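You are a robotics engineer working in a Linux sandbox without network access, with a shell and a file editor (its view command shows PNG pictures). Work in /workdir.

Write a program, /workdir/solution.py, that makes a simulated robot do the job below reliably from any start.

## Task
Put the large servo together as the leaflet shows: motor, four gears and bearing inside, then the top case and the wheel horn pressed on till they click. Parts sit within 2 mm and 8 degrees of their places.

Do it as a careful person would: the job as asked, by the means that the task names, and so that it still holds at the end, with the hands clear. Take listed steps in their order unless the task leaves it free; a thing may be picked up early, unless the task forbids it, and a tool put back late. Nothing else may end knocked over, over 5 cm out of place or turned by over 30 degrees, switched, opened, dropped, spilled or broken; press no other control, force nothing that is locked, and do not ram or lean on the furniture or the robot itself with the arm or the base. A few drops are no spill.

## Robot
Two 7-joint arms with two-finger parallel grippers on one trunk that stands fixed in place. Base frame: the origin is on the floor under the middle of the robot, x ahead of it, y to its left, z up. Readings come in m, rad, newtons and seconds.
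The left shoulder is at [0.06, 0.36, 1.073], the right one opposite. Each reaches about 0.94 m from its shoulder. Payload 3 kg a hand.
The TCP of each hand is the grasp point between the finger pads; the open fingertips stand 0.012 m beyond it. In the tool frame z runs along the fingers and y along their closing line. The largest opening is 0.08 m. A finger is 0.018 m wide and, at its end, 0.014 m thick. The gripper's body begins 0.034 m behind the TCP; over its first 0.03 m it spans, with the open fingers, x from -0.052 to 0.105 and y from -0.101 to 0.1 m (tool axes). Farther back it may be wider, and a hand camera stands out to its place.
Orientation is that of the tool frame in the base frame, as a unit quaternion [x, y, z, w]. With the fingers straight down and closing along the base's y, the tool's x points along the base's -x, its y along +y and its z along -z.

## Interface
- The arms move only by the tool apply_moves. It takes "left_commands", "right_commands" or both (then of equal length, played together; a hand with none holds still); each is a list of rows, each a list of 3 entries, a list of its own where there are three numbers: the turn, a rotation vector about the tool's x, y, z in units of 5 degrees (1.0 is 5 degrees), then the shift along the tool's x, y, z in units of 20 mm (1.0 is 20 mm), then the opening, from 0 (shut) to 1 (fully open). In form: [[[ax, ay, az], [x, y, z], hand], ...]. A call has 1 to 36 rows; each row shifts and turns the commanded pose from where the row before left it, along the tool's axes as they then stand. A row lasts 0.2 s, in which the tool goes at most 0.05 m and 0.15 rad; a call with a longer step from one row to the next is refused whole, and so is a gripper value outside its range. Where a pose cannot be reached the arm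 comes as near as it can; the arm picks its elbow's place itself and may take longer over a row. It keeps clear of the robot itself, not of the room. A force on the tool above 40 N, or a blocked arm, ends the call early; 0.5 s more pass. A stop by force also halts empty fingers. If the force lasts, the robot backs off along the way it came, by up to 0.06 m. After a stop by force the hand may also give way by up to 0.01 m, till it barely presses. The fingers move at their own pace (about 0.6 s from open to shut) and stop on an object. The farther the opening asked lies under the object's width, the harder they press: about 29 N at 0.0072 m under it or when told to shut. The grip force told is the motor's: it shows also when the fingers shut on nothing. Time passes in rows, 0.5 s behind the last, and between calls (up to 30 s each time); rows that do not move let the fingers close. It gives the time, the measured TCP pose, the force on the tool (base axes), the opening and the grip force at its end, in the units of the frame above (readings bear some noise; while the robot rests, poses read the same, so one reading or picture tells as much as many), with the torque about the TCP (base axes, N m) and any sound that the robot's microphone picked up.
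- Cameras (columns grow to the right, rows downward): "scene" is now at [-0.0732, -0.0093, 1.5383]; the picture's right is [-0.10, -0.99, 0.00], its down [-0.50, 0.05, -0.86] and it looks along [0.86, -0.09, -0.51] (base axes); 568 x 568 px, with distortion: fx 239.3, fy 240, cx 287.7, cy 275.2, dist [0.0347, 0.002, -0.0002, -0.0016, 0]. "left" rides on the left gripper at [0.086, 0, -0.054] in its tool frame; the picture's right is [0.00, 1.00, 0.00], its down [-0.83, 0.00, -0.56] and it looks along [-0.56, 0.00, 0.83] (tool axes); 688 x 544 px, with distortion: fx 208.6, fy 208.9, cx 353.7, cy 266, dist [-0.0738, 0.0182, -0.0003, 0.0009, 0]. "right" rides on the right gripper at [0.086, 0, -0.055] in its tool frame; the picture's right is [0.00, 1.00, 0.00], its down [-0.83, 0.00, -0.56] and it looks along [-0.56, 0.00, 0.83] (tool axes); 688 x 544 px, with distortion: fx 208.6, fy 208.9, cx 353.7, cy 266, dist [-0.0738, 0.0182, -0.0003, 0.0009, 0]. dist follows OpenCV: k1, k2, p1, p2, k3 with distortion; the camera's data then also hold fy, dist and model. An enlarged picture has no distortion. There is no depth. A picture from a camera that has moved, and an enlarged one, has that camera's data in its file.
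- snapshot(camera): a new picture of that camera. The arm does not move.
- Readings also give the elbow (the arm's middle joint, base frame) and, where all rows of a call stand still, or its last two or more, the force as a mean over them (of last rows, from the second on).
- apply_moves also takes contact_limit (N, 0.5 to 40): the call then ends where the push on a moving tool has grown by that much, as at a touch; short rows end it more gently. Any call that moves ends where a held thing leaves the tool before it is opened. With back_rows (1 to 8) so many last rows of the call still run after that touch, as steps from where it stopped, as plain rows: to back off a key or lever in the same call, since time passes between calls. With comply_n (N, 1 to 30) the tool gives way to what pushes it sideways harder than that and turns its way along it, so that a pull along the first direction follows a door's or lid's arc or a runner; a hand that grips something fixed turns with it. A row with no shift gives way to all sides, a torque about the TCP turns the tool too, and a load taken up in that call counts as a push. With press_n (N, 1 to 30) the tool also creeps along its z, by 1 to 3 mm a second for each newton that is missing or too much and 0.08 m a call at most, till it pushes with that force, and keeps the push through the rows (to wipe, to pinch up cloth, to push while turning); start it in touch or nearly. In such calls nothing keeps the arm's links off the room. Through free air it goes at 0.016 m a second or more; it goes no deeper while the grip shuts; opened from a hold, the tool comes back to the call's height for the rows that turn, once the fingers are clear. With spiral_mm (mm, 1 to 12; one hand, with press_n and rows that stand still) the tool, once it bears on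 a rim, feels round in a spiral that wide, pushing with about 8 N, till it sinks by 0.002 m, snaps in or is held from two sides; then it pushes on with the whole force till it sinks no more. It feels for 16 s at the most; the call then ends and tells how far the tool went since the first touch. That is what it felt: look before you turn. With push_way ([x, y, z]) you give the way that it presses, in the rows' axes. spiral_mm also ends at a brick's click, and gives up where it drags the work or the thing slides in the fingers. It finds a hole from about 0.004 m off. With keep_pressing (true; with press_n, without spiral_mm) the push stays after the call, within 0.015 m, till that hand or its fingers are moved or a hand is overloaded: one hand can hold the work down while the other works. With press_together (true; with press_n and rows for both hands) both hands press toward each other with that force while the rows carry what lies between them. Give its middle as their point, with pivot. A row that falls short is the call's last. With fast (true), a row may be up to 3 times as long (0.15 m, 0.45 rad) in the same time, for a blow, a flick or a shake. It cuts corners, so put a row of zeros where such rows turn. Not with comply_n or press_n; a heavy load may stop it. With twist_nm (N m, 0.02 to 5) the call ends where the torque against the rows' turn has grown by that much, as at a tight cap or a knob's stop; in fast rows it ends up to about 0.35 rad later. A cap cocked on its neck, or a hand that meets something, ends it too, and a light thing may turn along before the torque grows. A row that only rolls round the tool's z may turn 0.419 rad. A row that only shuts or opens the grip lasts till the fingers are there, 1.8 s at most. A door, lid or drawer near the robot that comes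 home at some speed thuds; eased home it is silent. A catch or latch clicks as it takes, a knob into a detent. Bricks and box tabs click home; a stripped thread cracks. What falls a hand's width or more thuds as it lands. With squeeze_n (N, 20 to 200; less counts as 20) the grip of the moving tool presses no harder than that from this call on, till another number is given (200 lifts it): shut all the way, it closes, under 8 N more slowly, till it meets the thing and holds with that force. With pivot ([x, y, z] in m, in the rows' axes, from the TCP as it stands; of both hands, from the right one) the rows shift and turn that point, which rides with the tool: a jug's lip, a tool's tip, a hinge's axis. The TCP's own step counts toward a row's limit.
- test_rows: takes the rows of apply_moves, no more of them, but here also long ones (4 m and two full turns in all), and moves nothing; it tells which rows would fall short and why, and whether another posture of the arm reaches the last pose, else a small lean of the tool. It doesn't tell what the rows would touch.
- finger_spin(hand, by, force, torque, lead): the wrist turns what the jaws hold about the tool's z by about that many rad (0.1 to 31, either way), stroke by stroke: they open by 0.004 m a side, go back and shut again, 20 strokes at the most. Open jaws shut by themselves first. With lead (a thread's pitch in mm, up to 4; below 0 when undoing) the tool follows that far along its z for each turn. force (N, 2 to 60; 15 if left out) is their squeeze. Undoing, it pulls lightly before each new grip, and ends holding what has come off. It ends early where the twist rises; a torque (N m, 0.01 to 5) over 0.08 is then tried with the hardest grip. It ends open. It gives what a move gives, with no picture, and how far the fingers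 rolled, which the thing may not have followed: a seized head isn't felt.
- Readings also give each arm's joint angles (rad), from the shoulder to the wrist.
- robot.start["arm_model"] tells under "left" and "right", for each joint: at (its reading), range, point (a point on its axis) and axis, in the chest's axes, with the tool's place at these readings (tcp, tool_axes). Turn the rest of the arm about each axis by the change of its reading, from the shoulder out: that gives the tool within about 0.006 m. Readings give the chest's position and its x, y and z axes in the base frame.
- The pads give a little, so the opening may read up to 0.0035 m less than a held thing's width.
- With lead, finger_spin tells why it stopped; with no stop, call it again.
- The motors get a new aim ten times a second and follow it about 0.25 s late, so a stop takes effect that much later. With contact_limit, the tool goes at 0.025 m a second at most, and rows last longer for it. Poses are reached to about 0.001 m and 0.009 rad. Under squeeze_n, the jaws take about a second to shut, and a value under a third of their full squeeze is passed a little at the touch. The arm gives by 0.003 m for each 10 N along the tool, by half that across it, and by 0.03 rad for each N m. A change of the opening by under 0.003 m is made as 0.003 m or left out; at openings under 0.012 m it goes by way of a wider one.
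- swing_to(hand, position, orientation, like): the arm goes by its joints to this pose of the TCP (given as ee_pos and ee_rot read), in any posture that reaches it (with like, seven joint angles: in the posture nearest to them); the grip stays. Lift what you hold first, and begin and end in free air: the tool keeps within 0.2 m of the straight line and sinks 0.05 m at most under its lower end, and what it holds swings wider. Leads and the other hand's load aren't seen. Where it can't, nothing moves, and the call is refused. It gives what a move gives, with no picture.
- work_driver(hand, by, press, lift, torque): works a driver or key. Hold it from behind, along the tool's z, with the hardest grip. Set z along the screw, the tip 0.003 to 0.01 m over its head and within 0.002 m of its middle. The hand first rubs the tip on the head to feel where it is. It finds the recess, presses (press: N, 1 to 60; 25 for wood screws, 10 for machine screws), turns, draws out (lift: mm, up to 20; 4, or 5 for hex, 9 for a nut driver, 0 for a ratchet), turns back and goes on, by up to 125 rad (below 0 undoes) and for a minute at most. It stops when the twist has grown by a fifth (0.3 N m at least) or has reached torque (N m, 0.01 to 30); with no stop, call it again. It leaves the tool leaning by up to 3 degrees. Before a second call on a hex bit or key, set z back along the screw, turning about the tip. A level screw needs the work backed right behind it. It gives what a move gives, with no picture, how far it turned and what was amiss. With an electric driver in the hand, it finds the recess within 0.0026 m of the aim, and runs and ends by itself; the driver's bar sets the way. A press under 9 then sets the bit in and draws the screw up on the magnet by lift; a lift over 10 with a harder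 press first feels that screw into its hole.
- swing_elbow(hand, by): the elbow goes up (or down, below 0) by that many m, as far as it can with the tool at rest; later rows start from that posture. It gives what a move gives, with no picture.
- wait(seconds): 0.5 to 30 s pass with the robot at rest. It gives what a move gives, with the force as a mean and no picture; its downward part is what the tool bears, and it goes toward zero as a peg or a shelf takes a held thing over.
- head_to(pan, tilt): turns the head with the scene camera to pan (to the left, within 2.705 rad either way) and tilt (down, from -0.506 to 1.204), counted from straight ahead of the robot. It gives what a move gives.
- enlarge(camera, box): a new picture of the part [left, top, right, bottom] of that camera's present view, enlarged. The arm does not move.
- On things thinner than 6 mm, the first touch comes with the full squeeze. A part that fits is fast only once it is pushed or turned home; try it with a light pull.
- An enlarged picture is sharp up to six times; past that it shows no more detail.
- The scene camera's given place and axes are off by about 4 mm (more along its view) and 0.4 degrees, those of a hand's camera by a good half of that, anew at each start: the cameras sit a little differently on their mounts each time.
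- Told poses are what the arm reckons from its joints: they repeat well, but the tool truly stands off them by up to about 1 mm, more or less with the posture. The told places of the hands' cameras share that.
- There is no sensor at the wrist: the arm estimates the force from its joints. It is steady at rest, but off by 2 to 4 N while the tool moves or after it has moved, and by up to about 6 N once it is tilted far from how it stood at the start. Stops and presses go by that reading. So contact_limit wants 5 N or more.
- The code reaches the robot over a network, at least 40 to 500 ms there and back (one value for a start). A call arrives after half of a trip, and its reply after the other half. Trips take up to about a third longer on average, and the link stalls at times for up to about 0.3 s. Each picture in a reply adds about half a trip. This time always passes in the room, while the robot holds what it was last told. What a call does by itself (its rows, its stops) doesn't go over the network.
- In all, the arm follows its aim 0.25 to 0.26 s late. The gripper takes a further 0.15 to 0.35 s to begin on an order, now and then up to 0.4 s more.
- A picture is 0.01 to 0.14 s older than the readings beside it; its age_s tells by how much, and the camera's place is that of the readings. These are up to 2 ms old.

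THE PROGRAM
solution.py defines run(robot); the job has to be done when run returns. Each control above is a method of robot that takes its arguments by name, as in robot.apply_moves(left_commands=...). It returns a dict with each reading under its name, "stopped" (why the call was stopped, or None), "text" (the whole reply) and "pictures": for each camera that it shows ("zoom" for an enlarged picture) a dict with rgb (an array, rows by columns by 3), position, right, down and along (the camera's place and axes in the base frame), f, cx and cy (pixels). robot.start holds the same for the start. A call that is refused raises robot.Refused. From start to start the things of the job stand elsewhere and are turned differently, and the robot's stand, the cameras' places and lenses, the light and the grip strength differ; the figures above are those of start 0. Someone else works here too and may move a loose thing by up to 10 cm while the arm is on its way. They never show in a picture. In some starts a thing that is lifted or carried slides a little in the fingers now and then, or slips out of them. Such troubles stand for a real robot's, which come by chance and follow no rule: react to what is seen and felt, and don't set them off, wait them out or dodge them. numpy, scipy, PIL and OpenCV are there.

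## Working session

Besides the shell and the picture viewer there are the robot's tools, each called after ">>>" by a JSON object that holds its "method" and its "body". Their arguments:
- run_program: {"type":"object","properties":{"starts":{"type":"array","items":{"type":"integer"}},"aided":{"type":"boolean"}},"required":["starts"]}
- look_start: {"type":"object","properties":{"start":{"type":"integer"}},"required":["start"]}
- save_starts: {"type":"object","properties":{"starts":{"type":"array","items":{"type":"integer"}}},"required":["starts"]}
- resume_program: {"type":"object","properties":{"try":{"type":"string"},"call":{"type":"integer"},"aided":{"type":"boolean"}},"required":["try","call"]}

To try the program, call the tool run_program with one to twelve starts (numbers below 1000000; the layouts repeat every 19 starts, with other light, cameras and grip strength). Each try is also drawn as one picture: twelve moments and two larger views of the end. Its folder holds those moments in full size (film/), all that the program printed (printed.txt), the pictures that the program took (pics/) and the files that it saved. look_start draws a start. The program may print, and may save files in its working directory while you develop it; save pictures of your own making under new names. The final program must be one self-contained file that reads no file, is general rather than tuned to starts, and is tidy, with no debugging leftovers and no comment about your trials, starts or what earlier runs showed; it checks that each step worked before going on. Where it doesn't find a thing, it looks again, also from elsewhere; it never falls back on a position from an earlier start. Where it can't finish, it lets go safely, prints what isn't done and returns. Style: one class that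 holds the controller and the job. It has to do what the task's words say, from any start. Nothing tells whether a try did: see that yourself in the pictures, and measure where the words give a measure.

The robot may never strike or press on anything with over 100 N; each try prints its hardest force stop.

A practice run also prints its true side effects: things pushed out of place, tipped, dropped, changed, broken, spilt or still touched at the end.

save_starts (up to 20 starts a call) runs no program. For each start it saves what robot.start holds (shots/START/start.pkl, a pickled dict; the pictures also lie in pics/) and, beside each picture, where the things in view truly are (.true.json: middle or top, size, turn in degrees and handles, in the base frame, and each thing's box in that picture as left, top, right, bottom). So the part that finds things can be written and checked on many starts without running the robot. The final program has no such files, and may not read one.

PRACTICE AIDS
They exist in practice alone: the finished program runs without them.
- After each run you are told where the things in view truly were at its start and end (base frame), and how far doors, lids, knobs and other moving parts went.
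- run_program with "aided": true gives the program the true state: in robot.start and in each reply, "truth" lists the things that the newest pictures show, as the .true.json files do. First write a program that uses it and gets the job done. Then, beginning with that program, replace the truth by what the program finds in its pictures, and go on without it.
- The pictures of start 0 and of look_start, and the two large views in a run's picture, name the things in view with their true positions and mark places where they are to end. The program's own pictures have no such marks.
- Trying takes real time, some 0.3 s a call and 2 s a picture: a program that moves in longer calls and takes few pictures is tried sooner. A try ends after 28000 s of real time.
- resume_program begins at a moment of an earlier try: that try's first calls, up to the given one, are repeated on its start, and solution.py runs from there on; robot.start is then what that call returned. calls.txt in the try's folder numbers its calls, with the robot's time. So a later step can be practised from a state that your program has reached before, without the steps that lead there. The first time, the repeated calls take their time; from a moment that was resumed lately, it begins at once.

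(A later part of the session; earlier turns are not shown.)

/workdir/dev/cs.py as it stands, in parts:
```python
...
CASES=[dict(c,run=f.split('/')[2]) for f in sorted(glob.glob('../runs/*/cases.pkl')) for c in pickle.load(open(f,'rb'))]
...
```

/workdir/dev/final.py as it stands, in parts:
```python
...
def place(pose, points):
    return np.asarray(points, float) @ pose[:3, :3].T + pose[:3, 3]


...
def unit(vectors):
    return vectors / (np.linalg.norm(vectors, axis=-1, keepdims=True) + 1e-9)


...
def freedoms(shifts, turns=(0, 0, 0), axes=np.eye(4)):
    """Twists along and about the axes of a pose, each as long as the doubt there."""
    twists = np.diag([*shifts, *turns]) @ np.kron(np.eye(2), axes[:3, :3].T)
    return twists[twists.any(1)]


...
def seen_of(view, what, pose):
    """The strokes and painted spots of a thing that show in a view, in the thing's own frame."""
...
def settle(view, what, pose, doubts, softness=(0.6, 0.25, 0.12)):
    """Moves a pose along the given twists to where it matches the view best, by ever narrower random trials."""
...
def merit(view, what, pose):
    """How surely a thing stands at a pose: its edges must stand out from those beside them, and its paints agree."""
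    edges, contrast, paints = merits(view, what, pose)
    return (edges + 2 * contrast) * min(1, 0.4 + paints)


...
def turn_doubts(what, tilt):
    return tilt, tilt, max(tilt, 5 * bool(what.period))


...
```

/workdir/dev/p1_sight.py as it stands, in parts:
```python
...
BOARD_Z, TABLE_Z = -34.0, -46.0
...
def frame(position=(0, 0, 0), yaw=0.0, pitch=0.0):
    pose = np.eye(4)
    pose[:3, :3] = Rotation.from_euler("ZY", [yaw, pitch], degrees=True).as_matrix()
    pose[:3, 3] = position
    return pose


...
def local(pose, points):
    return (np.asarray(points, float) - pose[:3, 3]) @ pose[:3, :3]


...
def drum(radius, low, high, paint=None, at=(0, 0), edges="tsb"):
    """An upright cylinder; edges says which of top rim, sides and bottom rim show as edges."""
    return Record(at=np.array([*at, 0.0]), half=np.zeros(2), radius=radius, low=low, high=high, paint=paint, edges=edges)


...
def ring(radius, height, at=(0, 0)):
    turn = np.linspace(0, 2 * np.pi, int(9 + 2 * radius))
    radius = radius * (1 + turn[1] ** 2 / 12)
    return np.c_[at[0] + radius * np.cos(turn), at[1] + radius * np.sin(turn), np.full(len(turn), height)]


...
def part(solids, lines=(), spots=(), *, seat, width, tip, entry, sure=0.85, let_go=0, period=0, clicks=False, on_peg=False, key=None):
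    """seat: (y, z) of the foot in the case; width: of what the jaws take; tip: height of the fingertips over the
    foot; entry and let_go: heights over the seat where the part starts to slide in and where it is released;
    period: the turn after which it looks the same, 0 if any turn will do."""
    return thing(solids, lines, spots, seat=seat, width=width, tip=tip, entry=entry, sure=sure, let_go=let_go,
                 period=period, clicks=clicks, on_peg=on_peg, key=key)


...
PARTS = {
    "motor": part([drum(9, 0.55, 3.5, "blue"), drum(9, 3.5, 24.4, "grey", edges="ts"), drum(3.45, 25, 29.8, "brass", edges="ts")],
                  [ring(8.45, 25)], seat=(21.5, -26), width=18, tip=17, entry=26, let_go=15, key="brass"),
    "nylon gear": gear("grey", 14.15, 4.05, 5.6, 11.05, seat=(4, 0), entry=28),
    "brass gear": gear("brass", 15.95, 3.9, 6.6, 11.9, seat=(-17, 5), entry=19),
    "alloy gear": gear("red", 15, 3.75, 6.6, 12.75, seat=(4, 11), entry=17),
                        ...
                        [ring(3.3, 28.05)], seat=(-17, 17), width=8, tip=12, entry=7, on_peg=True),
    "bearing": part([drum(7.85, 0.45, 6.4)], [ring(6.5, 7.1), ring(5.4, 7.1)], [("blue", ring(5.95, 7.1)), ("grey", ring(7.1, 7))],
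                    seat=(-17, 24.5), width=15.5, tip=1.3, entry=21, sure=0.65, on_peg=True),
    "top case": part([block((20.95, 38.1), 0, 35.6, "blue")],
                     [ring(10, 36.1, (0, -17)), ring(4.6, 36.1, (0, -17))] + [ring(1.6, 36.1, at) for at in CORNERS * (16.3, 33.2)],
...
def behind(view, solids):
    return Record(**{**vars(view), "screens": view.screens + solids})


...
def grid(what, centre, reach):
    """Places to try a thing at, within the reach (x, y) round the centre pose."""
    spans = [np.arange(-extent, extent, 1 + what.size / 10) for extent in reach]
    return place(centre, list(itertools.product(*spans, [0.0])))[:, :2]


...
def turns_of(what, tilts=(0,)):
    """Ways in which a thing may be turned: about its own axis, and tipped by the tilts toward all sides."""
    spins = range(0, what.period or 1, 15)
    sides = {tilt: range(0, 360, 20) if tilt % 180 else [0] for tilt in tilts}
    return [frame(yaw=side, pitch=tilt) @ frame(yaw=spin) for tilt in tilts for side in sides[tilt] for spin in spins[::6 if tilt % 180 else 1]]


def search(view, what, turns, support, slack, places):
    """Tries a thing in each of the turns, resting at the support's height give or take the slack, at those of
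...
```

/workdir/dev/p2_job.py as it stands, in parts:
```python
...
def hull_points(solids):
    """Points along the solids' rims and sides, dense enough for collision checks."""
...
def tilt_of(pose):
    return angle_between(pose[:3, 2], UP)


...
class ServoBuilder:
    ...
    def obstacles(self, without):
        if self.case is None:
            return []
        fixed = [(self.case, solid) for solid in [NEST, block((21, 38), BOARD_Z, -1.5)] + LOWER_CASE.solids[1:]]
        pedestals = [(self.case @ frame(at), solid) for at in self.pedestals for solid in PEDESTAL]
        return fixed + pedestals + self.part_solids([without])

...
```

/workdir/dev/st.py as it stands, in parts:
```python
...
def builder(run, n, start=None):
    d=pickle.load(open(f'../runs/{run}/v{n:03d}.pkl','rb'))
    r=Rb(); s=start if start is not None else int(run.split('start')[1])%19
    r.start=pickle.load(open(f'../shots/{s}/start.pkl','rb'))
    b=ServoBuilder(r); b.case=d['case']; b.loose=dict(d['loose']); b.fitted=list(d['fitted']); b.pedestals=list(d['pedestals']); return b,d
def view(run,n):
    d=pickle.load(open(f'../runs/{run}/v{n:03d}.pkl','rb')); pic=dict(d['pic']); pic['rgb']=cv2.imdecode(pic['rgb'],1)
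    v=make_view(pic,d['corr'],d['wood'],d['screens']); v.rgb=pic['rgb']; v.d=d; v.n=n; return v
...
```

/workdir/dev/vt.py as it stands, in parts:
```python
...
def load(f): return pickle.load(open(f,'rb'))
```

```bash
cd /workdir/dev; sed -n 330,760p p2_job.py
```

```text
                best = best_of([best, (quality - handicap, pose)])
            if best[0] > 1.3 * CERTAIN:
                break
        if best[1] is not None:
            self.loose[name] = best[1]
        return best[1] is not None

    def seek(self, name):
        """Looks for a part where it last was, then round there, then all over the board and the table beside it."""
        what = PARTS[name]
        last = [self.last_seen.pop(name)] if name in self.last_seen else []
        if last and self.inspect(name, last[0]):
            return True
        for centre in last + [place(self.case, (x, y, 0)) for x in (-70, 40) for y in (0, 170, -170, 320, -320)]:
            centre = np.r_[centre[:2], self.case[2, 3] + BOARD_Z]
            view = behind(self.view_from_above(centre, 170, 140), self.obstacles(name))
            places = grid(what, frame(centre), (130, 150))
            for tilts in ((0,), (45, 100, 135, 180)):
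                if self.confirm(name, search(view, what, turns_of(what, tilts), centre[2] + 2, 4, places)):
                    return True
        return False

    def lose_sight_of(self, name, pose):
        self.loose.pop(name, None)
        self.last_seen[name] = place(pose, PARTS[name].middle)

    # ------------------------------------------------------------ planning

    def stretch(self, arm, stance):
        """The distance from shoulder to wrist at a stance."""
        reach = stance[:3] - self.shoulder[arm]
        along = reach @ tool_frame(stance)[:3, 2]
        return np.hypot(np.sqrt(reach @ reach - along ** 2) - 88, along - 207)

    def floor_gap(self, points):
        return min(solid_distance(points, self.case, BOARD).min(), local(self.case, points)[:, 2].min() - TABLE_Z)

    def stance_cost(self, arm, stance, hand, solids):
        """Infinite where the arm cannot reach or the hand touches something; high where it comes near to that."""
        twist = SIDE[arm] * (stance[3] - self.azimuth(arm, stance))
        stretch = max(self.stretch(arm, stance), self.stretch(arm, raised(stance, 60)))
        if stretch > 712 or not -195 < twist < 100:
            return np.inf
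        points = place(tool_frame(stance), hand)
        points = points[points[:, 2] < max(self.case[2, 3] + 70, points[:, 2].min() + 1)]
        gap = min(solid_distance(points, pose, solid).min() for pose, solid in solids)
        if gap < 1.5 or self.floor_gap(points) < 1:
            return np.inf
        overhang = abs(local(self.case, points)[:, 1]).max() - BOARD.half[1] - 10
        return 0.5 * max(0, stretch - 690) + 2 * max(0, 6 - gap) + 0.08 * max(0, overhang) + 0.02 * abs(twist)

    def off_the_floor(self, stance, points):
        """The stance, lifted where those points of the tool frame would touch the board or the table."""
        return raised(stance, max(0, 1.2 - self.floor_gap(place(tool_frame(stance), points))))

    def plan(self, name, source, target, let_go=0.0):
        """The cheapest way to take a part at the source and stand it on the target; None if there is none."""
        what, solids, best = PARTS[name], self.obstacles(name), None
        opened, loosened = (hull_points(hand_solids(what.width + gap)) for gap in (16, 6))
        for lean, arm in itertools.product((-8, -14, -20, -27, -34, -42, 20, 28, 36, 44), ARMS):
            lean_cost = 0.2 * abs(lean) + 5 * (lean > 0)
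            if best and lean_cost > best.cost:
                continue
            grasps = [grasp_stance(what, source, yaw, lean) for yaw in grasp_yaws(what, source)]
            picks = [self.off_the_floor(grasp, opened[opened[:, 2] > -7]) for grasp in grasps]
            pick_costs = np.array([self.stance_cost(arm, pick, opened, solids) if pick[2] < grasp[2] + 4 else np.inf
                                   for grasp, pick in zip(grasps, picks)])
            for index in np.argsort(pick_costs)[:3 if what.period else 1]:
                pick = picks[index]
                hold = np.linalg.inv(tool_frame(pick)) @ source
                if np.isinf(pick_costs[index]) or (what.period == 360 and abs(hold[1, 0]) < 0.98):
                    break
                for yaw in pick[3] + np.arange(-360, 361, what.period or 10):
                    put = standing_stance(what, hold, target, yaw)
                    cost = self.stance_cost(arm, raised(put, let_go), loosened, solids) + 0.01 * abs(put[3] - pick[3])
                    cost += lean_cost + pick_costs[index]
                    if cost < (best.cost if best else np.inf):
                        best = Record(cost=cost, arm=arm, pick=pick, width=what.width, opening=what.width + 16, put=put)
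        return best

    def free_spots(self, name, near):
        """Poses on the board with room for a part and the fingers, the handiest first."""
        spots = place(self.case, [(x, y, BOARD_Z) for x in range(-130, 61, 30) for y in range(-240, 241, 40)])
        room = np.min([solid_distance(spots, pose, solid, any_height=True) for pose, solid in self.obstacles(name)], 0)
        spots = spots[room > PARTS[name].size + 27]
        return sorted(spots, key=lambda spot: np.linalg.norm(spot - near) + np.linalg.norm(spot - self.case[:3, 3]) + spot[0])

    def plan_regrasp(self, name):
        """A move to a spot on the board from which the part is easy to fit."""
        what, source = PARTS[name], self.loose[name]
        for spot in self.free_spots(name, source[:3, 3])[:12]:
            for yaw in (-45, 0, -90) if what.period == 360 else (0,):
                target = frame(spot, yaw_of(self.case) + yaw)
                plan = self.plan(name, source, target)
                onward = plan and self.plan(name, target, self.seat(name), what.let_go)
                if onward and onward.cost < 18:
                    return plan
        return None

    def plan_rescue(self, name):
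        """Takes a tumbled or hemmed-in part round its widest place and turns it toward upright on a free spot."""
        what, source, solids, best = PARTS[name], self.loose[name], self.obstacles(name), None
        widest, hull = max(what.solids, key=lambda solid: solid.radius), place(source, hull_points(what.solids))
        centre = place(source, (0, 0, (widest.low + widest.high) / 2))
        centre[2] = max(centre[2] + 4, hull[:, 2].max() - 18)
        for yaw, pitch, (shift, lift) in itertools.product(grasp_yaws(what, source), (-27, -18, -8, 20, 36), ((0, 0), (5, 0), (-5, 0), (0, 4))):
            width = np.ptp(local(frame(yaw=yaw), hull)[:, 1])
            opened = hull_points(hand_solids(min(80, width + 9)))
            pick = self.off_the_floor(np.r_[place(frame(centre, yaw), (shift, 0, lift)), yaw, pitch], opened[opened[:, 2] > -7])
            hold = np.linalg.inv(tool_frame(pick)) @ source
            askew = tilt_of(tool_frame(standing_stance(what, hold, source, yaw, REST_PITCHES)) @ hold)
            for arm in ARMS:
                cost = self.stance_cost(arm, pick, opened, solids) + 0.6 * askew + 0.05 * abs(pitch) + abs(shift) + lift
                if cost < (best.cost if best else np.inf):
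                    best = Record(cost=cost, arm=arm, pick=pick, width=width, opening=min(80, width + 9))
        return best

    def plan_rest(self, near):
        """A stance that rests the part in hand on a free spot of the board, as nearly upright as the hand can turn it."""
        arm, name, hold, what = self.held.arm, self.held.name, self.held.pose, PARTS[self.held.name]
        hand, solids = hull_points(hand_solids(self.held.jaws + 8)), self.obstacles(name)
        points, here, options = np.vstack([hand, place(hold, hull_points(what.solids))]), self.stance[arm], []
        for rank, spot in enumerate(self.free_spots(name, near)[:15]):
            for turn in range(-120, 121, 30):
                target = frame(spot, yaw_of(self.tool(arm) @ hold) + turn)
                stance = self.off_the_floor(standing_stance(what, hold, target, here[3] + turn, REST_PITCHES), points)
                options.append((-self.stance_cost(arm, stance, hand, solids) - 0.3 * rank - 0.02 * abs(turn), stance))
        return best_of(options)[1]

    def carry_path(self, goal):
        """Stances from here to over the goal, rising as soon as something on the way asks for it. Parts that stand
        free are given a wide berth, since they may have been moved."""
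        here, what = self.stance[self.held.arm], PARTS[self.held.name]
        points = np.vstack([hull_points(hand_solids(self.held.jaws)), place(self.held.pose, hull_points(what.solids))])
        path = np.linspace(here, goal, int(max(np.linalg.norm(goal[:2] - here[:2]) / 12, np.linalg.norm(goal[3:] - here[3:]) / 5)) + 2)
        path[:, 2] = here[2]
        solids = [(pose, solid, 12) for pose, solid in self.obstacles(self.held.name)]
        solids += [(pose, solid, STRAY_REACH) for name, pose in self.loose.items() if not PARTS[name].on_peg for solid in PARTS[name].solids]
        needs = []
        for stance in path:
            world = place(tool_frame(stance), points)
            floor = np.full(len(world), self.case[2, 3] + BOARD_Z)
            for pose, solid, margin in solids:
                near = solid_distance(world, pose, solid, any_height=True) < margin
                floor[near] = np.maximum(floor[near], place(pose, rim(solid, solid.high))[:, 2].max())
            needs.append((floor + CARRY_GAP - world[:, 2]).max())
        needs = np.maximum.accumulate([0] + needs + needs[-1:])
        path[:, 2] += needs[2:]
        path[-1, 2] = max(path[-1, 2], goal[2])
        return path

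    # ------------------------------------------------------------ handling

    def pick(self, name, plan):
        """Takes a loose part. False if it was not where and how the plan had it."""
        arm, what, planned = plan.arm, PARTS[name], self.loose[name]
        self.make_way_for(arm)
        self.opening[arm] = plan.opening
        if not self.travel(arm, raised(plan.pick, 45)):
            return False
        for height in (10, 0):
            if not self.sight_loose(arm, name):
                return False
            pose = self.loose[name]
            shift, yaws = place(pose, what.middle) - place(planned, what.middle), grasp_yaws(what, pose)
            turn = min(yaws - plan.pick[3], key=abs)
            if np.linalg.norm(shift) > 6 or abs(turn) > 10:
                return False
            stance = plan.pick + [*shift, turn, 0]
            self.move(arm, raised(stance, height), step=8, contact_limit=8)
            if self.tool(arm)[2, 3] > stance[2] + height + 2.5:
                for other in [other for other in self.loose if other == name or not PARTS[other].on_peg]:
                    self.lose_sight_of(other, self.loose[other])
                return False
        hold = np.linalg.inv(self.tool(arm)) @ pose
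        self.grip(arm, 0)
        if not plan.width - 4 < self.jaws(arm) < plan.width + 2:
            self.grip(arm, plan.opening)
            self.lose_sight_of(name, pose)
            return False
        self.held = Record(arm=arm, name=name, pose=hold, jaws=self.jaws(arm))
        del self.loose[name]
        return True

    def move_load(self, *stances, **options):
        """Moves with the part in hand. False if it is no longer between the fingers."""
        arm = self.held.arm
        self.move(arm, *stances, **options)
        if "left the tool" in str(self.reading["stopped"]) or self.jaws(arm) < self.held.jaws - 3:
            self.release()
            self.reading = self.robot.wait(seconds=1.5)
        return self.held is not None

    def release(self):
        held, self.held = self.held, None
        self.lose_sight_of(held.name, self.tool(held.arm) @ held.pose)
        self.grip(held.arm, held.jaws + 7.5)
        self.rise(held.arm, 50)

    def set_down(self, goal):
        """Carries the part in hand to a stance that rests it on the board, and lets it go there."""
        if self.move_load(*self.carry_path(goal), step=20) and self.move_load(raised(goal, -2.5), step=4, contact_limit=8):
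            self.release()

    def put_aside(self):
        self.set_down(self.plan_rest(self.tool(self.held.arm)[:3, 3]))

    def line_up(self):
        """Measures the held part and the case; gives the stance that seats the part, or None if there is no safe one."""
        arm, name, what = self.held.arm, self.held.name, PARTS[self.held.name]
        view = self.sight_held()
        if view is None or not self.sight_case(arm):
            return None
        target = self.seat(name)
        if name in ("bearing", "horn"):
            view = behind(view, self.part_solids(["output gear"]))
            tip = settle(view, SHAFT_TIP, self.seat("output gear") @ frame(20 * UP), freedoms((0.4, 0.4, 0)), (0.25, 0.12))
            if merit(view, SHAFT_TIP, tip) > 0.6:
                target[:2, 3] = tip[:2, 3]
        goal = standing_stance(what, self.held.pose, target, self.stance[arm][3])
        hand = place(tool_frame(raised(goal, what.let_go)), hull_points(hand_solids(what.width)))
        gap = min(solid_distance(hand, pose, solid).min() for pose, solid in self.obstacles(name))
        return goal if min(gap, self.floor_gap(hand)) > -0.5 else None

    def slide_in(self, goal):
        """Lowers the held part to its seat, feeling for the way in if it catches. Gives how far short it stopped."""
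        arm, what = self.held.arm, PARTS[self.held.name]
        bottom = goal[2] + what.let_go
        if self.move_load(raised(goal, what.let_go - 2), step=3, contact_limit=9) and self.tool(arm)[2, 3] > bottom + 3:
            down = -tool_frame(goal)[2, :3]
            if self.move_load(rest=3, press_n=9, spiral_mm=4, push_way=down.tolist()) and not self.reading["stopped"]:
                self.rise(arm, 8)
                self.take_bearings(arm)
        return self.tool(arm)[2, 3] - bottom if self.held else None

    def press(self, arm):
        """Pushes down, a little harder each time, till a click is heard; then takes the load off again."""
        for _ in range(8):
            if "snap" in self.heard or not self.move(arm, raised(self.stance[arm], -2.5), rest=1):
                break
        self.move(arm, self.measured_stance(arm))

    def press_with_fingertips(self, arm, name):
        what, stance = PARTS[name], self.stance[arm].copy()
        self.grip(arm, 0)
        corner = tool_frame(stance)[:3, :3] @ (-9 * np.sign(stance[4]), 0, 12)
        stance[:3] = place(self.seat(name), (0, 4 * (name == "top case"), max(solid.high for solid in what.solids))) - corner
        self.move(arm, raised(stance, 15), step=10)
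        self.move(arm, raised(stance, -2), step=3, contact_limit=8)
        self.press(arm)
        self.opening[arm] = what.width + 6
        self.rise(arm, 45)

    def insert(self, goal):
        """Carries the held part over its seat and puts it in; where it will not go in, tries again a little aside."""
        what = PARTS[self.held.name]
        if not self.move_load(*self.carry_path(goal), step=20):
            return
        goal = self.line_up()
        for aside in ((0, 0), (0, 0), (0.8, 0), (-0.8, 0), (0, 0.8), (0, -0.8)):
            if goal is None:
                break
            if not self.move_load(raised(goal, what.entry + 8), step=5, contact_limit=8):
                return
            goal = self.line_up()
            if goal is None:
                break
            goal[:2] += aside
            if not self.move_load(raised(goal, what.entry + 3), contact_limit=8):
                return
            short = self.slide_in(goal)
            if short is None:
                return
            if short < 3:
                if what.clicks:
                    self.press(self.held.arm)
                return self.release()
        self.put_aside()

    def is_home(self, arm, name):
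        """Whether a part just let go sits in its seat. One that should click and has not is pressed again."""
        what = PARTS[name]
        if what.clicks and "snap" in self.heard:
            return True
        at_seat = np.linalg.norm(self.last_seen[name][:2] - self.seat(name)[:2, 3]) < 10
        height = self.sight_seated(arm, name) if at_seat else None
        if height is None:
            return False
        if what.clicks and height < 4:
            self.press_with_fingertips(arm, name)
            return "snap" in self.heard
        return abs(height) < 1.9

    def attempt(self, name):
        """Takes the part and either fits it, or moves it to where that is easier. True once it is fitted."""
        plan = self.plan(name, self.loose[name], self.seat(name), PARTS[name].let_go)
        direct = plan
        if plan is None or plan.cost > 25:
            plan = self.plan_regrasp(name) or plan or self.plan_rescue(name)
        if plan is None:
            self.lose_sight_of(name, self.loose[name])
        elif not self.pick(name, plan):
            self.rise(plan.arm, 50)
        elif plan is direct:
            self.heard = ""
            self.insert(plan.put)
            return self.is_home(plan.arm, name)
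        elif hasattr(plan, "put"):
            self.set_down(plan.put)
        else:
            self.put_aside()
        return False

    def fit(self, name):
        for _ in range(12):
            for other in [other for other in self.last_seen if other != name]:
                self.seek(other)
            if name not in self.loose and not self.seek(name):
                raise RuntimeError(f"the {name} was not found")
            if self.attempt(name):
                del self.last_seen[name]
                return self.fitted.append(name)
            if self.case_lost:
                self.seek_case()
        raise RuntimeError(f"the {name} could not be put into its place")

    def build(self):
        try:
            self.survey()
            for name in PARTS:
                self.fit(name)
            print("The servo is assembled.")
        except (RuntimeError, self.robot.Refused) as trouble:
            print(f"Stopped: {trouble}. Not fitted: {', '.join(name for name in PARTS if name not in self.fitted)}.")
            if self.held:
                self.put_aside()
        for arm in ARMS:
            self.park(arm)


def run(robot):
    ServoBuilder(robot).build()
```

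```bash
cd /workdir/dev; cat hook.py mk.sh st.py cs.py coll.py; cat drop.py d1.py d2.py; cat sf.py; ls ../runs
```

```text
# ---- development instrumentation (not part of the final program)
import pickle, time, traceback, functools
np.set_printoptions(precision=2, suppress=True, linewidth=200)
LOG = open('log.txt', 'w'); D = Record(n=0, b=None, last=None)
def log(*a): print(f"{D.b.reading['t']:6.1f}", *a, file=LOG, flush=True)
_merit = merit
def name_of(what): return next((n for n, p in PARTS.items() if p is what), 'case' if what is LOWER_CASE else 'tip' if what is SHAFT_TIP else 'pads')
def merit(view, what, pose):
    m = _merit(view, what, pose); who = __import__('sys')._getframe(1).f_code.co_name
    if who == '<genexpr>': who = __import__('sys')._getframe(4).f_code.co_name
    if who != 'search':
        log('   ', getattr(view, 'n', 0), who, name_of(what), f'{m:.2f}', np.array(merits(view, what, pose)), pose[:3, 3], f'yaw {yaw_of(pose):.1f} tilt {angle_between(pose[:3, 2], UP):.1f}')
        pickle.dump(dict(n=getattr(view, 'n', 0), who=who, name=name_of(what), pose=pose, merit=m, screens=view.screens), D.fits); D.fits.flush()
    return m
D.fits = open('fits.pkl', 'wb')
class Dev(ServoBuilder):
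    def picture(self, *a):
        D.last = super().picture(*a); return D.last
    def look(self, arm, point, radius):
        v = super().look(arm, point, radius); D.n += 1; v.n = D.n
        pic = dict(D.last); pic['rgb'] = cv2.imencode('.png', pic['rgb'])[1]
        t = self.reading.get('truth'); t = t['things'] if isinstance(t, dict) else t
        pickle.dump(dict(pic=pic, corr=self.tool(arm)[:3, :3] @ self.camera_error[arm], wood=self.wood[arm], screens=v.screens, tool=self.tool(arm), arm=arm, truth=t, case=self.case, loose=dict(self.loose), fitted=list(self.fitted), pedestals=self.pedestals), open(f'v{D.n:03d}.pkl', 'wb'))
        return v
    def move(self, arm, *st, **o):
        ok = super().move(arm, *st, **o)
        if 'press_n' in o: print(f"{self.reading['t']:.0f} spiral", self.held.name); log('  SPIRAL', self.reading['stopped'], self.reading['text'].splitlines()[-1][:200])
        if not ok: log('  stop', str(self.reading['stopped'])[:90], 'short', (np.array(st[-1][:3]) - self.tool(arm)[:3, 3]) if st else '', np.array(self.reading[arm + '_ft_force']))
        elif st and o.get('contact_limit'): log('  at', self.tool(arm)[:3, 3] - st[-1][:3], np.array(self.reading[arm + '_ft_force']))
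        return ok
def traced(fn, show, loud=lambda r, a: False):
    f = getattr(Dev, fn)
    def g(self, *a, **k):
        t0 = time.process_time(); r = f(self, *a, **k); s = f"{fn} {show(self, r, a)}"
        log(s, f'({time.process_time() - t0:.1f}s)')
        if loud(r, a): print(f"{self.reading['t']:.0f}", s[:130])
        return r
    setattr(Dev, fn, g)
pl = lambda p: p and f"{p.arm} cost {p.cost:.0f} pick {p.pick.round()} put {getattr(p, 'put', np.zeros(0)).round()}"
pz = lambda p: p is not None and f"{p[:3, 3].round()} tilt {angle_between(p[:3, 2], UP):.0f}"
traced('survey', lambda s, r, a: f"{s.camera_error} missing {[n for n in PARTS if n not in s.loose]} " + str({n: p[:3, 3].round().tolist() for n, p in s.loose.items()}))
traced('plan_regrasp', lambda s, r, a: f"{a[0]} {pl(r)}", lambda r, a: True)
traced('plan_rescue', lambda s, r, a: f"{a[0]} {pl(r)}", lambda r, a: True)
traced('plan_rest', lambda s, r, a: f"{r}")
traced('seek_case', lambda s, r, a: f"{s.case[:3,3]}")
traced('pick', lambda s, r, a: f"{a[0]} {r} {pl(a[1])} jaws {s.jaws(a[1].arm):.1f}", lambda r, a: not r)
traced('line_up', lambda s, r, a: f"{s.held.name} {r} hold {s.held.pose[:3, 3]}", lambda r, a: r is None)
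traced('slide_in', lambda s, r, a: f"{list(PARTS)[len(s.fitted)]} short {r}", lambda r, a: r is None or r >= 3)
traced('press', lambda s, r, a: s.heard)
traced('press_with_fingertips', lambda s, r, a: f"{a[1]} {s.heard}", lambda r, a: True)
traced('sight_seated', lambda s, r, a: f"{a[1]} {r}", lambda r, a: r is None or abs(r) > 1.3)
traced('inspect', lambda s, r, a: f"v{D.n} {a[0]} {a[1].round()} {r} {pz(s.loose.get(a[0]))}", lambda r, a: D.b.reading['t'] > D.surveyed)
_search = search
def search(view, what, turns, support, slack, places):
    t0 = time.process_time(); r = _search(view, what, turns, support, slack, places); q, p = best_of(r)
    log('    search', getattr(view, 'n', 0), name_of(what), len(turns), f'{support:.0f} {q:.2f}', pz(p), f'({time.process_time() - t0:.1f}s)')
    if p is not None: pickle.dump(dict(n=getattr(view, 'n', 0), who='search', name=name_of(what), pose=p, merit=q, screens=view.screens), D.fits); D.fits.flush()
    return r
D.surveyed = 1e9
_sv = Dev.survey
def survey(self):
    _sv(self); D.surveyed = self.reading['t']
    if len(self.loose) < 8: print('missing', [n for n in PARTS if n not in self.loose])
Dev.survey = survey
traced('put_aside', lambda s, r, a: '', lambda r, a: True)
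_ml = Dev.move_load
def move_load(self, *a, **k):
    n = self.held.name; r = _ml(self, *a, **k)
    if not r: log('LOST', n, self.last_seen[n]); print(f"{self.reading['t']:.0f} LOST", n, self.last_seen[n].round(), self.heard)
    return r
Dev.move_load = move_load
def run(robot):
    D.b = Dev(robot)
    try: D.b.build()
    except Exception: print(traceback.format_exc()[-700:])
#!/bin/sh
cd /workdir/dev; cat p1_sight.py p2_job.py > final.py; cat final.py "$@" > ../solution.py; python -m pyflakes final.py 2>/dev/null; python -c "import final"
# rebuild a builder state offline from a run's view pickle
import pickle, sys, numpy as np, cv2
import final as F
from final import *
np.set_printoptions(precision=2, suppress=True, linewidth=200)
class Rb: pass
def builder(run, n, start=None):
    d=pickle.load(open(f'../runs/{run}/v{n:03d}.pkl','rb'))
    r=Rb(); s=start if start is not None else int(run.split('start')[1])%19
    r.start=pickle.load(open(f'../shots/{s}/start.pkl','rb'))
    b=ServoBuilder(r); b.case=d['case']; b.loose=dict(d['loose']); b.fitted=list(d['fitted']); b.pedestals=list(d['pedestals']); return b,d
def view(run,n):
    d=pickle.load(open(f'../runs/{run}/v{n:03d}.pkl','rb')); pic=dict(d['pic']); pic['rgb']=cv2.imdecode(pic['rgb'],1)
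    v=make_view(pic,d['corr'],d['wood'],d['screens']); v.rgb=pic['rgb']; v.d=d; v.n=n; return v
def fits(run):
    L=[]; f=open(f'../runs/{run}/fits.pkl','rb')
    while True:
        try: L.append(pickle.load(f))
        except EOFError: return L
def draw(view,items,size=400,crop=1.12):
    im=view.rgb[...,::-1].astype(float); im=(255*(im/np.percentile(im,99.5)).clip(0,1)**0.8).astype(np.uint8)
    L=[project(view,place(pose,seen_of(view,th,pose).lines)) for th,pose in items]
    U=np.vstack(L).reshape(-1,2) if crop and L else np.zeros((0,2))
    if len(U)==0: U=np.array([[0,0],im.shape[1::-1]]); crop=1
    m=(U.min(0)+U.max(0))/2; s=size/((U.max(0)-U.min(0)).max()*crop+6)
    M=np.array([[-s,0,size/2+s*m[0]],[0,-s,size/2+s*m[1]]]); big=cv2.warpAffine(im,M,(size,size),flags=cv2.INTER_CUBIC)
    for k,l in enumerate(L):
        for a,b in l@M[:,:2].T+M[:,2]:
            a,b=a+.25*(b-a),b-.25*(b-a)
            cv2.line(big,tuple(int(x*16) for x in a),tuple(int(x*16) for x in b),[(0,255,0),(255,255,0),(255,0,255)][k%3],1,cv2.LINE_AA,4)
    return big
from st import *
import glob
CASES=[dict(c,run=f.split('/')[2]) for f in sorted(glob.glob('../runs/*/cases.pkl')) for c in pickle.load(open(f,'rb'))]
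if __name__=='__main__':
    ims=[]
    for k,c in enumerate(CASES):
        t=c['truth']; v=view(c['run'],c['views'][0]); m=project(v,np.array(t['centre'])*1000); r=v.focal*1.6*PARTS[c['name']].size/130+10
        M=np.array([[-100/r,0,100+100/r*m[0]],[0,-100/r,100+100/r*m[1]]]); im=cv2.warpAffine(v.rgb[...,::-1].copy(),M,(200,200),flags=cv2.INTER_AREA)
        cv2.putText(im,f"{k} {c['name'][:6]} t{t['tilt']} z{t['foot_top_z'][0]*1000:.0f}",(2,12),0,.45,(0,0,0),1); ims.append(im)
    ims+=[np.zeros_like(ims[0])]*(-len(ims)%7); cv2.imwrite('/tmp/a.png',np.vstack([np.hstack(ims[i:i+7]) for i in range(0,len(ims),7)]))

TRUE = {'motor': 'servo motor', 'bearing': 'ball bearing', 'top case': 'servo top case', 'horn': 'wheel horn'}
def run(robot):
    b = D.b = Dev(robot); b.survey(); rng = np.random.default_rng(int(time.time())); out = []
    def truth(n):
        t = robot.snapshot(camera='scene').get('truth'); t = t['things'] if isinstance(t, dict) else t
        return next((x for x in t if x.get('name', x.get('label')) == TRUE.get(n, n)), None)
    for n in ['bearing'] + list(PARTS):
        if n not in b.loose: continue
        p = b.plan(n, b.loose[n], b.seat(n) @ frame((0, 0, 30))) or b.plan_rescue(n)
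        if not p or not b.pick(n, p): continue
        arm = p.arm
        over = rng.random() < 0.4
        spot = place(b.case, (rng.uniform(-25, 25), rng.uniform(-45, 45), 0)) if over else b.free_spots(n, place(b.case, (rng.uniform(-90, 40), SIDE[arm] * rng.uniform(0, 120), 0)))[0]
        b.rise(arm, 60); g = np.r_[spot[:2], 850 if over else 815, b.azimuth(arm, spot) - SIDE[arm] * rng.uniform(90, 180), rng.uniform(10, 40) if over else rng.uniform(55, 85)]
        b.move(arm, np.r_[g[:2], 880, g[3], 0], raised(g, 30), g); b.release(); b.reading = robot.wait(seconds=2); b.rise(arm, 40); b.park(arm); b.last_seen.clear()
        t = truth(n)
        if t is None: print(n, 'unseen'); continue
        pt = np.r_[np.array(t['centre'][:2]) * 1000 + rng.uniform(-15, 15, 2), b.case[2, 3] + BOARD_Z + 10]
        if t['centre'][2] < .7 or pt[0] < 560: print(n, 'gone'); continue
        ns = [b.view_from_above(pt, 95, 1.3 * PARTS[n].size + 35, turn).n for turn in (45, -45)]
        ns.append(b.view_from_above(pt + np.r_[rng.uniform(-60, 60, 2), 0], 170, 140).n)
        out.append(dict(name=n, truth=t, point=pt, views=ns)); pickle.dump(out, open('cases.pkl', 'wb'))
        b.pedestals.append(np.r_[local(b.case, pt)[:2], -30])
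        if n == 'bearing' and len(out) == 1: b.pedestals.pop(); b.inspect(n, pt)

# ---- test hook: let every part fall once on its way
_ins = Dev.insert; DROPPED = set(); RNG = np.random.default_rng(int(time.time()))
def insert(self, goal):
    n, arm = self.held.name, self.held.arm
    if n in DROPPED or n not in DROP: return _ins(self, goal)
    DROPPED.add(n); path = self.carry_path(goal); k = int(len(path) * RNG.uniform(*SPAN))
    if TURN:
        path = path[:k + 2]; path[:, 2] = np.maximum(path[:, 2], 815); self.move(arm, raised(self.stance[arm], 40), *path[:k + 1], step=20)
        self.move(arm, np.r_[path[k][:4], RNG.uniform(*TURN)]); self.grip(arm, self.held.jaws + 8)
    else:
        self.move(arm, *path[:k + 1], step=20); self.opening[arm] = self.held.jaws + 8
        self.move(arm, *path[k + 1:k + 3], step=20, rest=2)
    print(f"{self.reading['t']:.0f} TESTDROP", n, (self.tool(arm) @ self.held.pose)[:3, 3].round()); log('TESTDROP', n)
    self.release(); self.reading = self.robot.wait(seconds=1.5)
Dev.insert = insert
DROP = list(PARTS); SPAN = (0.35, 0.8); TURN = None
DROP = list(PARTS); SPAN = (0.25, 0.45); TURN = (55, 85)
# show fits: sf.py run n[:name] ...
from st import *
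ims=[]
W={**PARTS,'case':LOWER_CASE,'tip':SHAFT_TIP}
for a in sys.argv[1:]:
    if 'start' in a: run=a; Fs=fits(run); continue
    n,_,nm=a.partition(':'); n=int(n); v=view(run,n); fs=[f for f in Fs if f['n']==n and (not nm or f['name'].startswith(nm))]
    if nm=='raw': fs=[]
    crop=float(__import__('os').environ.get('CROP',1.25))
    fs=[max((f for f in fs if f['name']==k),key=lambda f:f['merit']) for k in dict.fromkeys(f['name'] for f in fs)]
    if fs: v.screens=fs[-1]['screens']
    im=draw(v,[(W[f['name']],f['pose']) for f in fs[-3:]],400,crop if fs else 0)
    cv2.putText(im,f"{n} "+' '.join(f"{f['name'][:6]} {f['merit']:.2f}" for f in fs[-3:]),(4,14),0,.45,(0,255,255),1); ims.append(im)
c=min(3,len(ims)); ims+=[np.zeros_like(ims[0])]*(-len(ims)%c)
cv2.imwrite('/tmp/a.png',np.vstack([np.hstack(ims[i:i+c]) for i in range(0,len(ims),c)]))
002_start0
003_start0
004_start0
005_start0
006_start0
007_start0
008_start0
009_start0
010_start1
010_start2
011_start10
011_start11
011_start2
011_start3
011_start4
011_start5
011_start6
011_start7
011_start8
011_start9
012_start3
013_start3
014_start3
015_start3
016_start3
017_start12
017_start13
017_start2
017_start8
018_start2
018_start8
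019_start4
019_start5
019_start6
019_start7
```

```bash
cd /workdir/dev; python - <<'E'
import re
s=open('p1_sight.py').read()
old=s[s.index('    "bearing": part('):s.index('    "top case": part(')]
new='''    "bearing": part([drum(7.85, 0.45, 6.4)], [ring(radius, z) for radius in (6.5, 5.4) for z in (-0.25, 7.1)],
                    [("blue", ring(5.95, 7.1)), ("grey", ring(7.1, 7))],
                    seat=(-17, 24.5), width=15.5, tip=1.3, entry=21, sure=0.65, on_peg=True),
'''
print(old)
E
cat > t20.py <<'E'
# candidates per view for the tumbled cases, cached
from cs import *
import time, multiprocessing as mp
def cands(a):
    k,vi,name=a; c=CASES[k]; what=PARTS[name]
    b,d=builder(c['run'],c['views'][vi]); v=behind(view(c['run'],c['views'][vi]),b.obstacles(name))
    board=b.case[2,3]+BOARD_Z; point=c['point']; places=grid(what,frame(point),(35,35))
    sup=[board+3] if abs(local(b.case,point)[:2]).max()>70 else board+np.array([3,18,36,52])
    out=[]; t0=time.process_time()
    for tilts in ((0,),range(20,(91 if name=='bearing' else 181),20)):
        for s in sup: out+=search(v,what,turns_of(what,tilts),s,6,places)
    return (k,vi,name),out,time.process_time()-t0
if __name__=='__main__':
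    cv2.setNumThreads(1)
    for k,c in enumerate(CASES): print(k,c['name'],c['run'],{x:c['truth'][x] for x in ('centre','tilt')},c['point'].round())
    print(CASES[0]['truth'])
    with mp.Pool(2) as p: R=p.map(cands,[(k,vi,c['name']) for k,c in enumerate(CASES) for vi in (0,1)],1)
    pickle.dump({a:o for a,o,t in R},open('cands.pkl','wb')); print([round(t) for a,o,t in R])
E
OMP_NUM_THREADS=1 python t20.py
```

```text
    "bearing": part([drum(7.85, 0.45, 6.4)], [ring(6.5, 7.1), ring(5.4, 7.1)], [("blue", ring(5.95, 7.1)), ("grey", ring(7.1, 7))],
                    seat=(-17, 24.5), width=15.5, tip=1.3, entry=21, sure=0.65, on_peg=True),

0 bearing 019_start4 {'centre': [0.699, -0.084, 0.755], 'tilt': 180} [711. -88. 762.]
1 motor 019_start4 {'centre': [1.169, -0.306, 0.749], 'tilt': 90} [1180. -306.  762.]
2 nylon gear 019_start4 {'centre': [0.683, 0.01, 0.765], 'tilt': 90} [696.  21. 762.]
3 brass gear 019_start4 {'centre': [0.632, -0.109, 0.76], 'tilt': 140} [ 627. -117.  762.]
4 alloy gear 019_start4 {'centre': [0.631, 0.011, 0.76], 'tilt': 134} [625.  -2. 762.]
5 output gear 019_start4 {'centre': [0.783, -0.131, 0.761], 'tilt': 114} [ 777. -133.  762.]
6 bearing 019_start4 {'centre': [0.685, -0.056, 0.755], 'tilt': 180} [672. -48. 762.]
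7 top case 019_start4 {'centre': [0.661, -0.204, 0.79], 'tilt': 90} [ 648. -202.  762.]
8 bearing 019_start5 {'centre': [0.669, -0.032, 0.755], 'tilt': 180} [675. -36. 762.]
9 motor 019_start5 {'centre': [0.697, 0.05, 0.761], 'tilt': 90} [701.  60. 762.]
10 nylon gear 019_start5 {'centre': [0.628, 0.035, 0.759], 'tilt': 141} [617.  22. 762.]
11 brass gear 019_start5 {'centre': [0.632, 0.087, 0.76], 'tilt': 140} [629.  74. 762.]
12 alloy gear 019_start5 {'centre': [0.846, 0.018, 0.758], 'tilt': 180} [857.  22. 762.]
13 output gear 019_start5 {'centre': [0.624, 0.155, 0.761], 'tilt': 114} [627. 156. 762.]
14 bearing 019_start5 {'centre': [0.769, 0.004, 0.789], 'tilt': 180} [777.   6. 762.]
15 top case 019_start5 {'centre': [0.684, -0.033, 0.79], 'tilt': 90} [670. -39. 762.]
16 horn 019_start5 {'centre': [0.83, 0.111, 0.759], 'tilt': 180} [825. 125. 762.]
17 bearing 019_start6 {'centre': [0.718, 0.008, 0.76], 'tilt': 90} [724.  23. 761.]
18 motor 019_start6 {'centre': [0.694, 0.053, 0.761], 'tilt': 90} [682.  67. 761.]
19 nylon gear 019_start6 {'centre': [0.789, 0.042, 0.795], 'tilt': 7} [791.  47. 761.]
20 brass gear 019_start6 {'centre': [0.675, 0.018, 0.758], 'tilt': 0} [684.   5. 761.]
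21 alloy gear 019_start6 {'centre': [0.882, 0.01, 0.758], 'tilt': 0} [891.   5. 761.]
22 output gear 019_start6 {'centre': [0.839, 0.025, 0.761], 'tilt': 114} [825.  35. 761.]
23 horn 019_start6 {'centre': [0.66, -0.056, 0.762], 'tilt': 43} [664. -49. 761.]
24 bearing 019_start7 {'centre': [0.725, -0.035, 0.755], 'tilt': 0} [736. -29. 762.]
25 motor 019_start7 {'centre': [0.69, -0.035, 0.761], 'tilt': 90} [698. -20. 762.]
26 nylon gear 019_start7 {'centre': [0.671, 0.051, 0.757], 'tilt': 180} [679.  44. 762.]
27 brass gear 019_start7 {'centre': [0.854, 0.034, 0.758], 'tilt': 0} [865.  49. 762.]
28 alloy gear 019_start7 {'centre': [0.76, 0.086, 0.761], 'tilt': 131} [757.  94. 762.]
29 output gear 019_start7 {'centre': [0.644, -0.031, 0.761], 'tilt': 114} [654. -18. 762.]
30 bearing 019_start7 {'centre': [0.776, 0.032, 0.768], 'tilt': 90} [779.  34. 762.]
31 top case 019_start7 {'centre': [0.8, -0.115, 0.79], 'tilt': 90} [ 812. -113.  762.]
32 horn 019_start7 {'centre': [0.672, -0.092, 0.762], 'tilt': 43} [677. -91. 762.]
{'name': 'ball bearing', 'centre': [0.699, -0.084, 0.755], 'size': [0.016, 0.015, 0.007], 'yaw': 125.0, 'tilt': 180, 'foot_top_z': [0.752, 0.759]}
[9, 9, 0, 0, 6, 6, 7, 8, 8, 7, 7, 7, 2, 2, 33, 33, 3, 3, 9, 11, 8, 9, 9, 7, 8, 10, 6, 7, 9, 8, 32, 33, 12, 12, 13, 11, 10, 10, 28, 28, 9, 8, 7, 8, 25, 24, 13, 13, 12, 13, 9, 9, 8, 8, 8, 8, 10, 9, 9, 8, 11, 10, 35, 36, 11, 13]
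```

```bash
cd /workdir/dev; ls -la cands.pkl t20.py
cat > t21.py <<'E'
# verify each candidate in the other view; cache
from cs import *
import time, multiprocessing as mp
C=pickle.load(open('cands.pkl','rb'))
def views_of(k,name):
    c=CASES[k]; b,d=builder(c['run'],c['views'][0])
    return [behind(view(c['run'],n),b.obstacles(name)) for n in c['views'][:2]]
def full(v,what,p): return merit(v,what,p)*min(1,1.1*seen_of(v,what,p).share**.5)
def one(k):
    c=CASES[k]; name=c['name']; what=PARTS[name]; V=views_of(k,name); out=[]
    for vi in (0,1):
        fs=sorted(C[k,vi,name],key=lambda f:-f[0])
        for q,p in [f for f in fs if tilt_of(f[1])<.1][:3]+[f for f in fs if tilt_of(f[1])>=.1][:8]:
            ray=unit(place(p,what.middle)-V[vi].eye)
            p2=settle(V[1-vi],what,p,np.vstack([freedoms((.6,.6,.6),turn_doubts(what,2*(tilt_of(p)>.1))),np.r_[5*ray,0,0,0]]),(.8,.4,.2))
            out.append((vi,q,full(V[1-vi],what,p2),p,p2))
    return out
def err(c,p):
    what=PARTS[c['name']]; t=c['truth']; H=place(p,hull_points(what.solids))
    tl=tilt_of(p); tt=t['tilt']
    if c['name']=='bearing': tl,tt=min(tl,180-tl),min(tt,180-tt)
    return np.linalg.norm(place(p,what.middle)-1000*np.array(t['centre'])),abs(tl-tt)
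if __name__=='__main__':
    cv2.setNumThreads(1)
    with mp.Pool(2) as p: R=p.map(one,range(len(CASES)),1)
    pickle.dump(R,open('ver.pkl','wb'))
    for k,(c,r) in enumerate(zip(CASES,R)):
        good=[x for x in r if err(c,x[4])[0]<4 and err(c,x[4])[1]<12]; bad=[x for x in r if not any(x is g for g in good)]
        f=lambda L:(lambda x:f'{x[1]:.2f}/{x[2]:.2f} t{tilt_of(x[4]):3.0f} e{err(c,x[4])[0]:4.1f}')(max(L,key=lambda x:x[1]*x[2])) if L else '-'*22
        print(f"{k:2d} {c['name'][:6]:6s} t{c['truth']['tilt']:3d} good {f(good)} n{len(good)}  bad {f(bad)}   best single bad {max([x[1] for x in bad],default=0):.2f}")
E
OMP_NUM_THREADS=1 python t21.py
```

```text
-rw-r--r-- 1 agent agent 380049 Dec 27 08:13 cands.pkl
-rw-r--r-- 1 agent agent   1080 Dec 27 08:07 t20.py
 0 bearin t180 good 1.28/1.23 t  0 e 1.5 n22  bad ----------------------   best single bad 0.00
 1 motor  t 90 good ---------------------- n0  bad ----------------------   best single bad 0.00
 2 nylon  t 90 good 0.71/1.17 t 91 e 2.5 n1  bad 1.21/0.52 t 85 e 9.2   best single bad 1.21
 3 brass  t140 good 1.51/1.37 t141 e 0.8 n16  bad 0.59/0.54 t  0 e 5.1   best single bad 0.61
 4 alloy  t134 good 1.54/1.63 t134 e 1.8 n14  bad 1.08/0.61 t 95 e 6.3   best single bad 1.08
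 5 output t114 good 0.77/1.39 t112 e 1.2 n11  bad 0.72/1.02 t 68 e21.2   best single bad 1.02
 6 bearin t180 good 1.25/1.28 t  0 e 1.5 n22  bad ----------------------   best single bad 0.00
 7 top ca t 90 good 1.65/1.60 t 89 e 0.4 n13  bad 1.13/0.77 t 93 e 4.4   best single bad 1.13
 8 bearin t180 good 1.28/1.24 t  1 e 0.7 n22  bad ----------------------   best single bad 0.00
 9 motor  t 90 good 1.19/1.18 t 90 e 1.4 n15  bad 1.14/0.46 t106 e 1.7   best single bad 1.14
10 nylon  t141 good 1.26/1.52 t140 e 2.0 n16  bad 0.52/0.57 t  0 e 5.8   best single bad 0.58
11 brass  t140 good 1.41/1.52 t138 e 1.8 n16  bad 0.56/0.40 t  0 e 1.5   best single bad 0.56
12 alloy  t180 good 1.53/1.50 t179 e 0.9 n16  bad 0.97/1.10 t  0 e10.5   best single bad 0.97
13 output t114 good 1.07/0.77 t112 e 1.6 n3  bad 0.78/0.68 t 73 e12.8   best single bad 0.87
14 bearin t180 good 1.29/1.33 t  1 e 2.5 n7  bad 1.00/1.05 t 59 e 5.0   best single bad 1.11
15 top ca t 90 good 1.68/1.51 t 89 e 0.9 n16  bad 0.68/0.43 t  0 e24.5   best single bad 0.70
16 horn   t180 good 1.50/1.42 t179 e 1.7 n16  bad 0.74/0.54 t  0 e 7.5   best single bad 0.75
17 bearin t 90 good 0.78/1.24 t 90 e 2.9 n3  bad 0.83/0.71 t 86 e46.9   best single bad 1.09
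18 motor  t 90 good 1.20/1.13 t 90 e 1.5 n16  bad 0.35/0.22 t  0 e11.4   best single bad 0.35
19 nylon  t  7 good 1.43/1.25 t  7 e 1.1 n13  bad 1.40/1.26 t173 e 7.6   best single bad 1.40
20 brass  t  0 good 1.38/1.39 t  1 e 1.4 n15  bad 1.35/1.38 t175 e 9.2   best single bad 1.40
21 alloy  t  0 good 1.61/1.59 t  1 e 1.5 n21  bad 1.28/1.12 t171 e 8.0   best single bad 1.28
22 output t114 good 1.05/0.97 t118 e 3.0 n2  bad 0.75/0.31 t173 e32.1   best single bad 1.15
23 horn   t 43 good 1.73/1.47 t 43 e 1.0 n8  bad 1.02/0.92 t127 e 4.6   best single bad 1.16
24 bearin t  0 good 1.23/1.29 t  1 e 1.4 n22  bad ----------------------   best single bad 0.00
25 motor  t 90 good 1.11/1.42 t 94 e 0.7 n16  bad 0.35/0.22 t  0 e 8.9   best single bad 0.35
26 nylon  t180 good 1.26/1.42 t178 e 1.6 n16  bad 1.01/0.93 t  0 e 8.3   best single bad 1.01
27 brass  t  0 good 1.62/1.60 t  2 e 1.5 n22  bad ----------------------   best single bad 0.00
28 alloy  t131 good 1.54/1.54 t130 e 1.0 n10  bad 1.51/0.91 t143 e 2.2   best single bad 1.51
29 output t114 good 1.18/1.43 t115 e 1.3 n9  bad 1.12/0.87 t 61 e23.5   best single bad 1.13
30 bearin t 90 good ---------------------- n0  bad 0.96/0.77 t 64 e43.0   best single bad 0.99
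31 top ca t 90 good 1.72/1.34 t 90 e 0.7 n10  bad 1.18/0.90 t 88 e 5.9   best single bad 1.18
32 horn   t 43 good 1.47/1.66 t 43 e 1.5 n13  bad 1.11/0.60 t 76 e 5.1   best single bad 1.11
```

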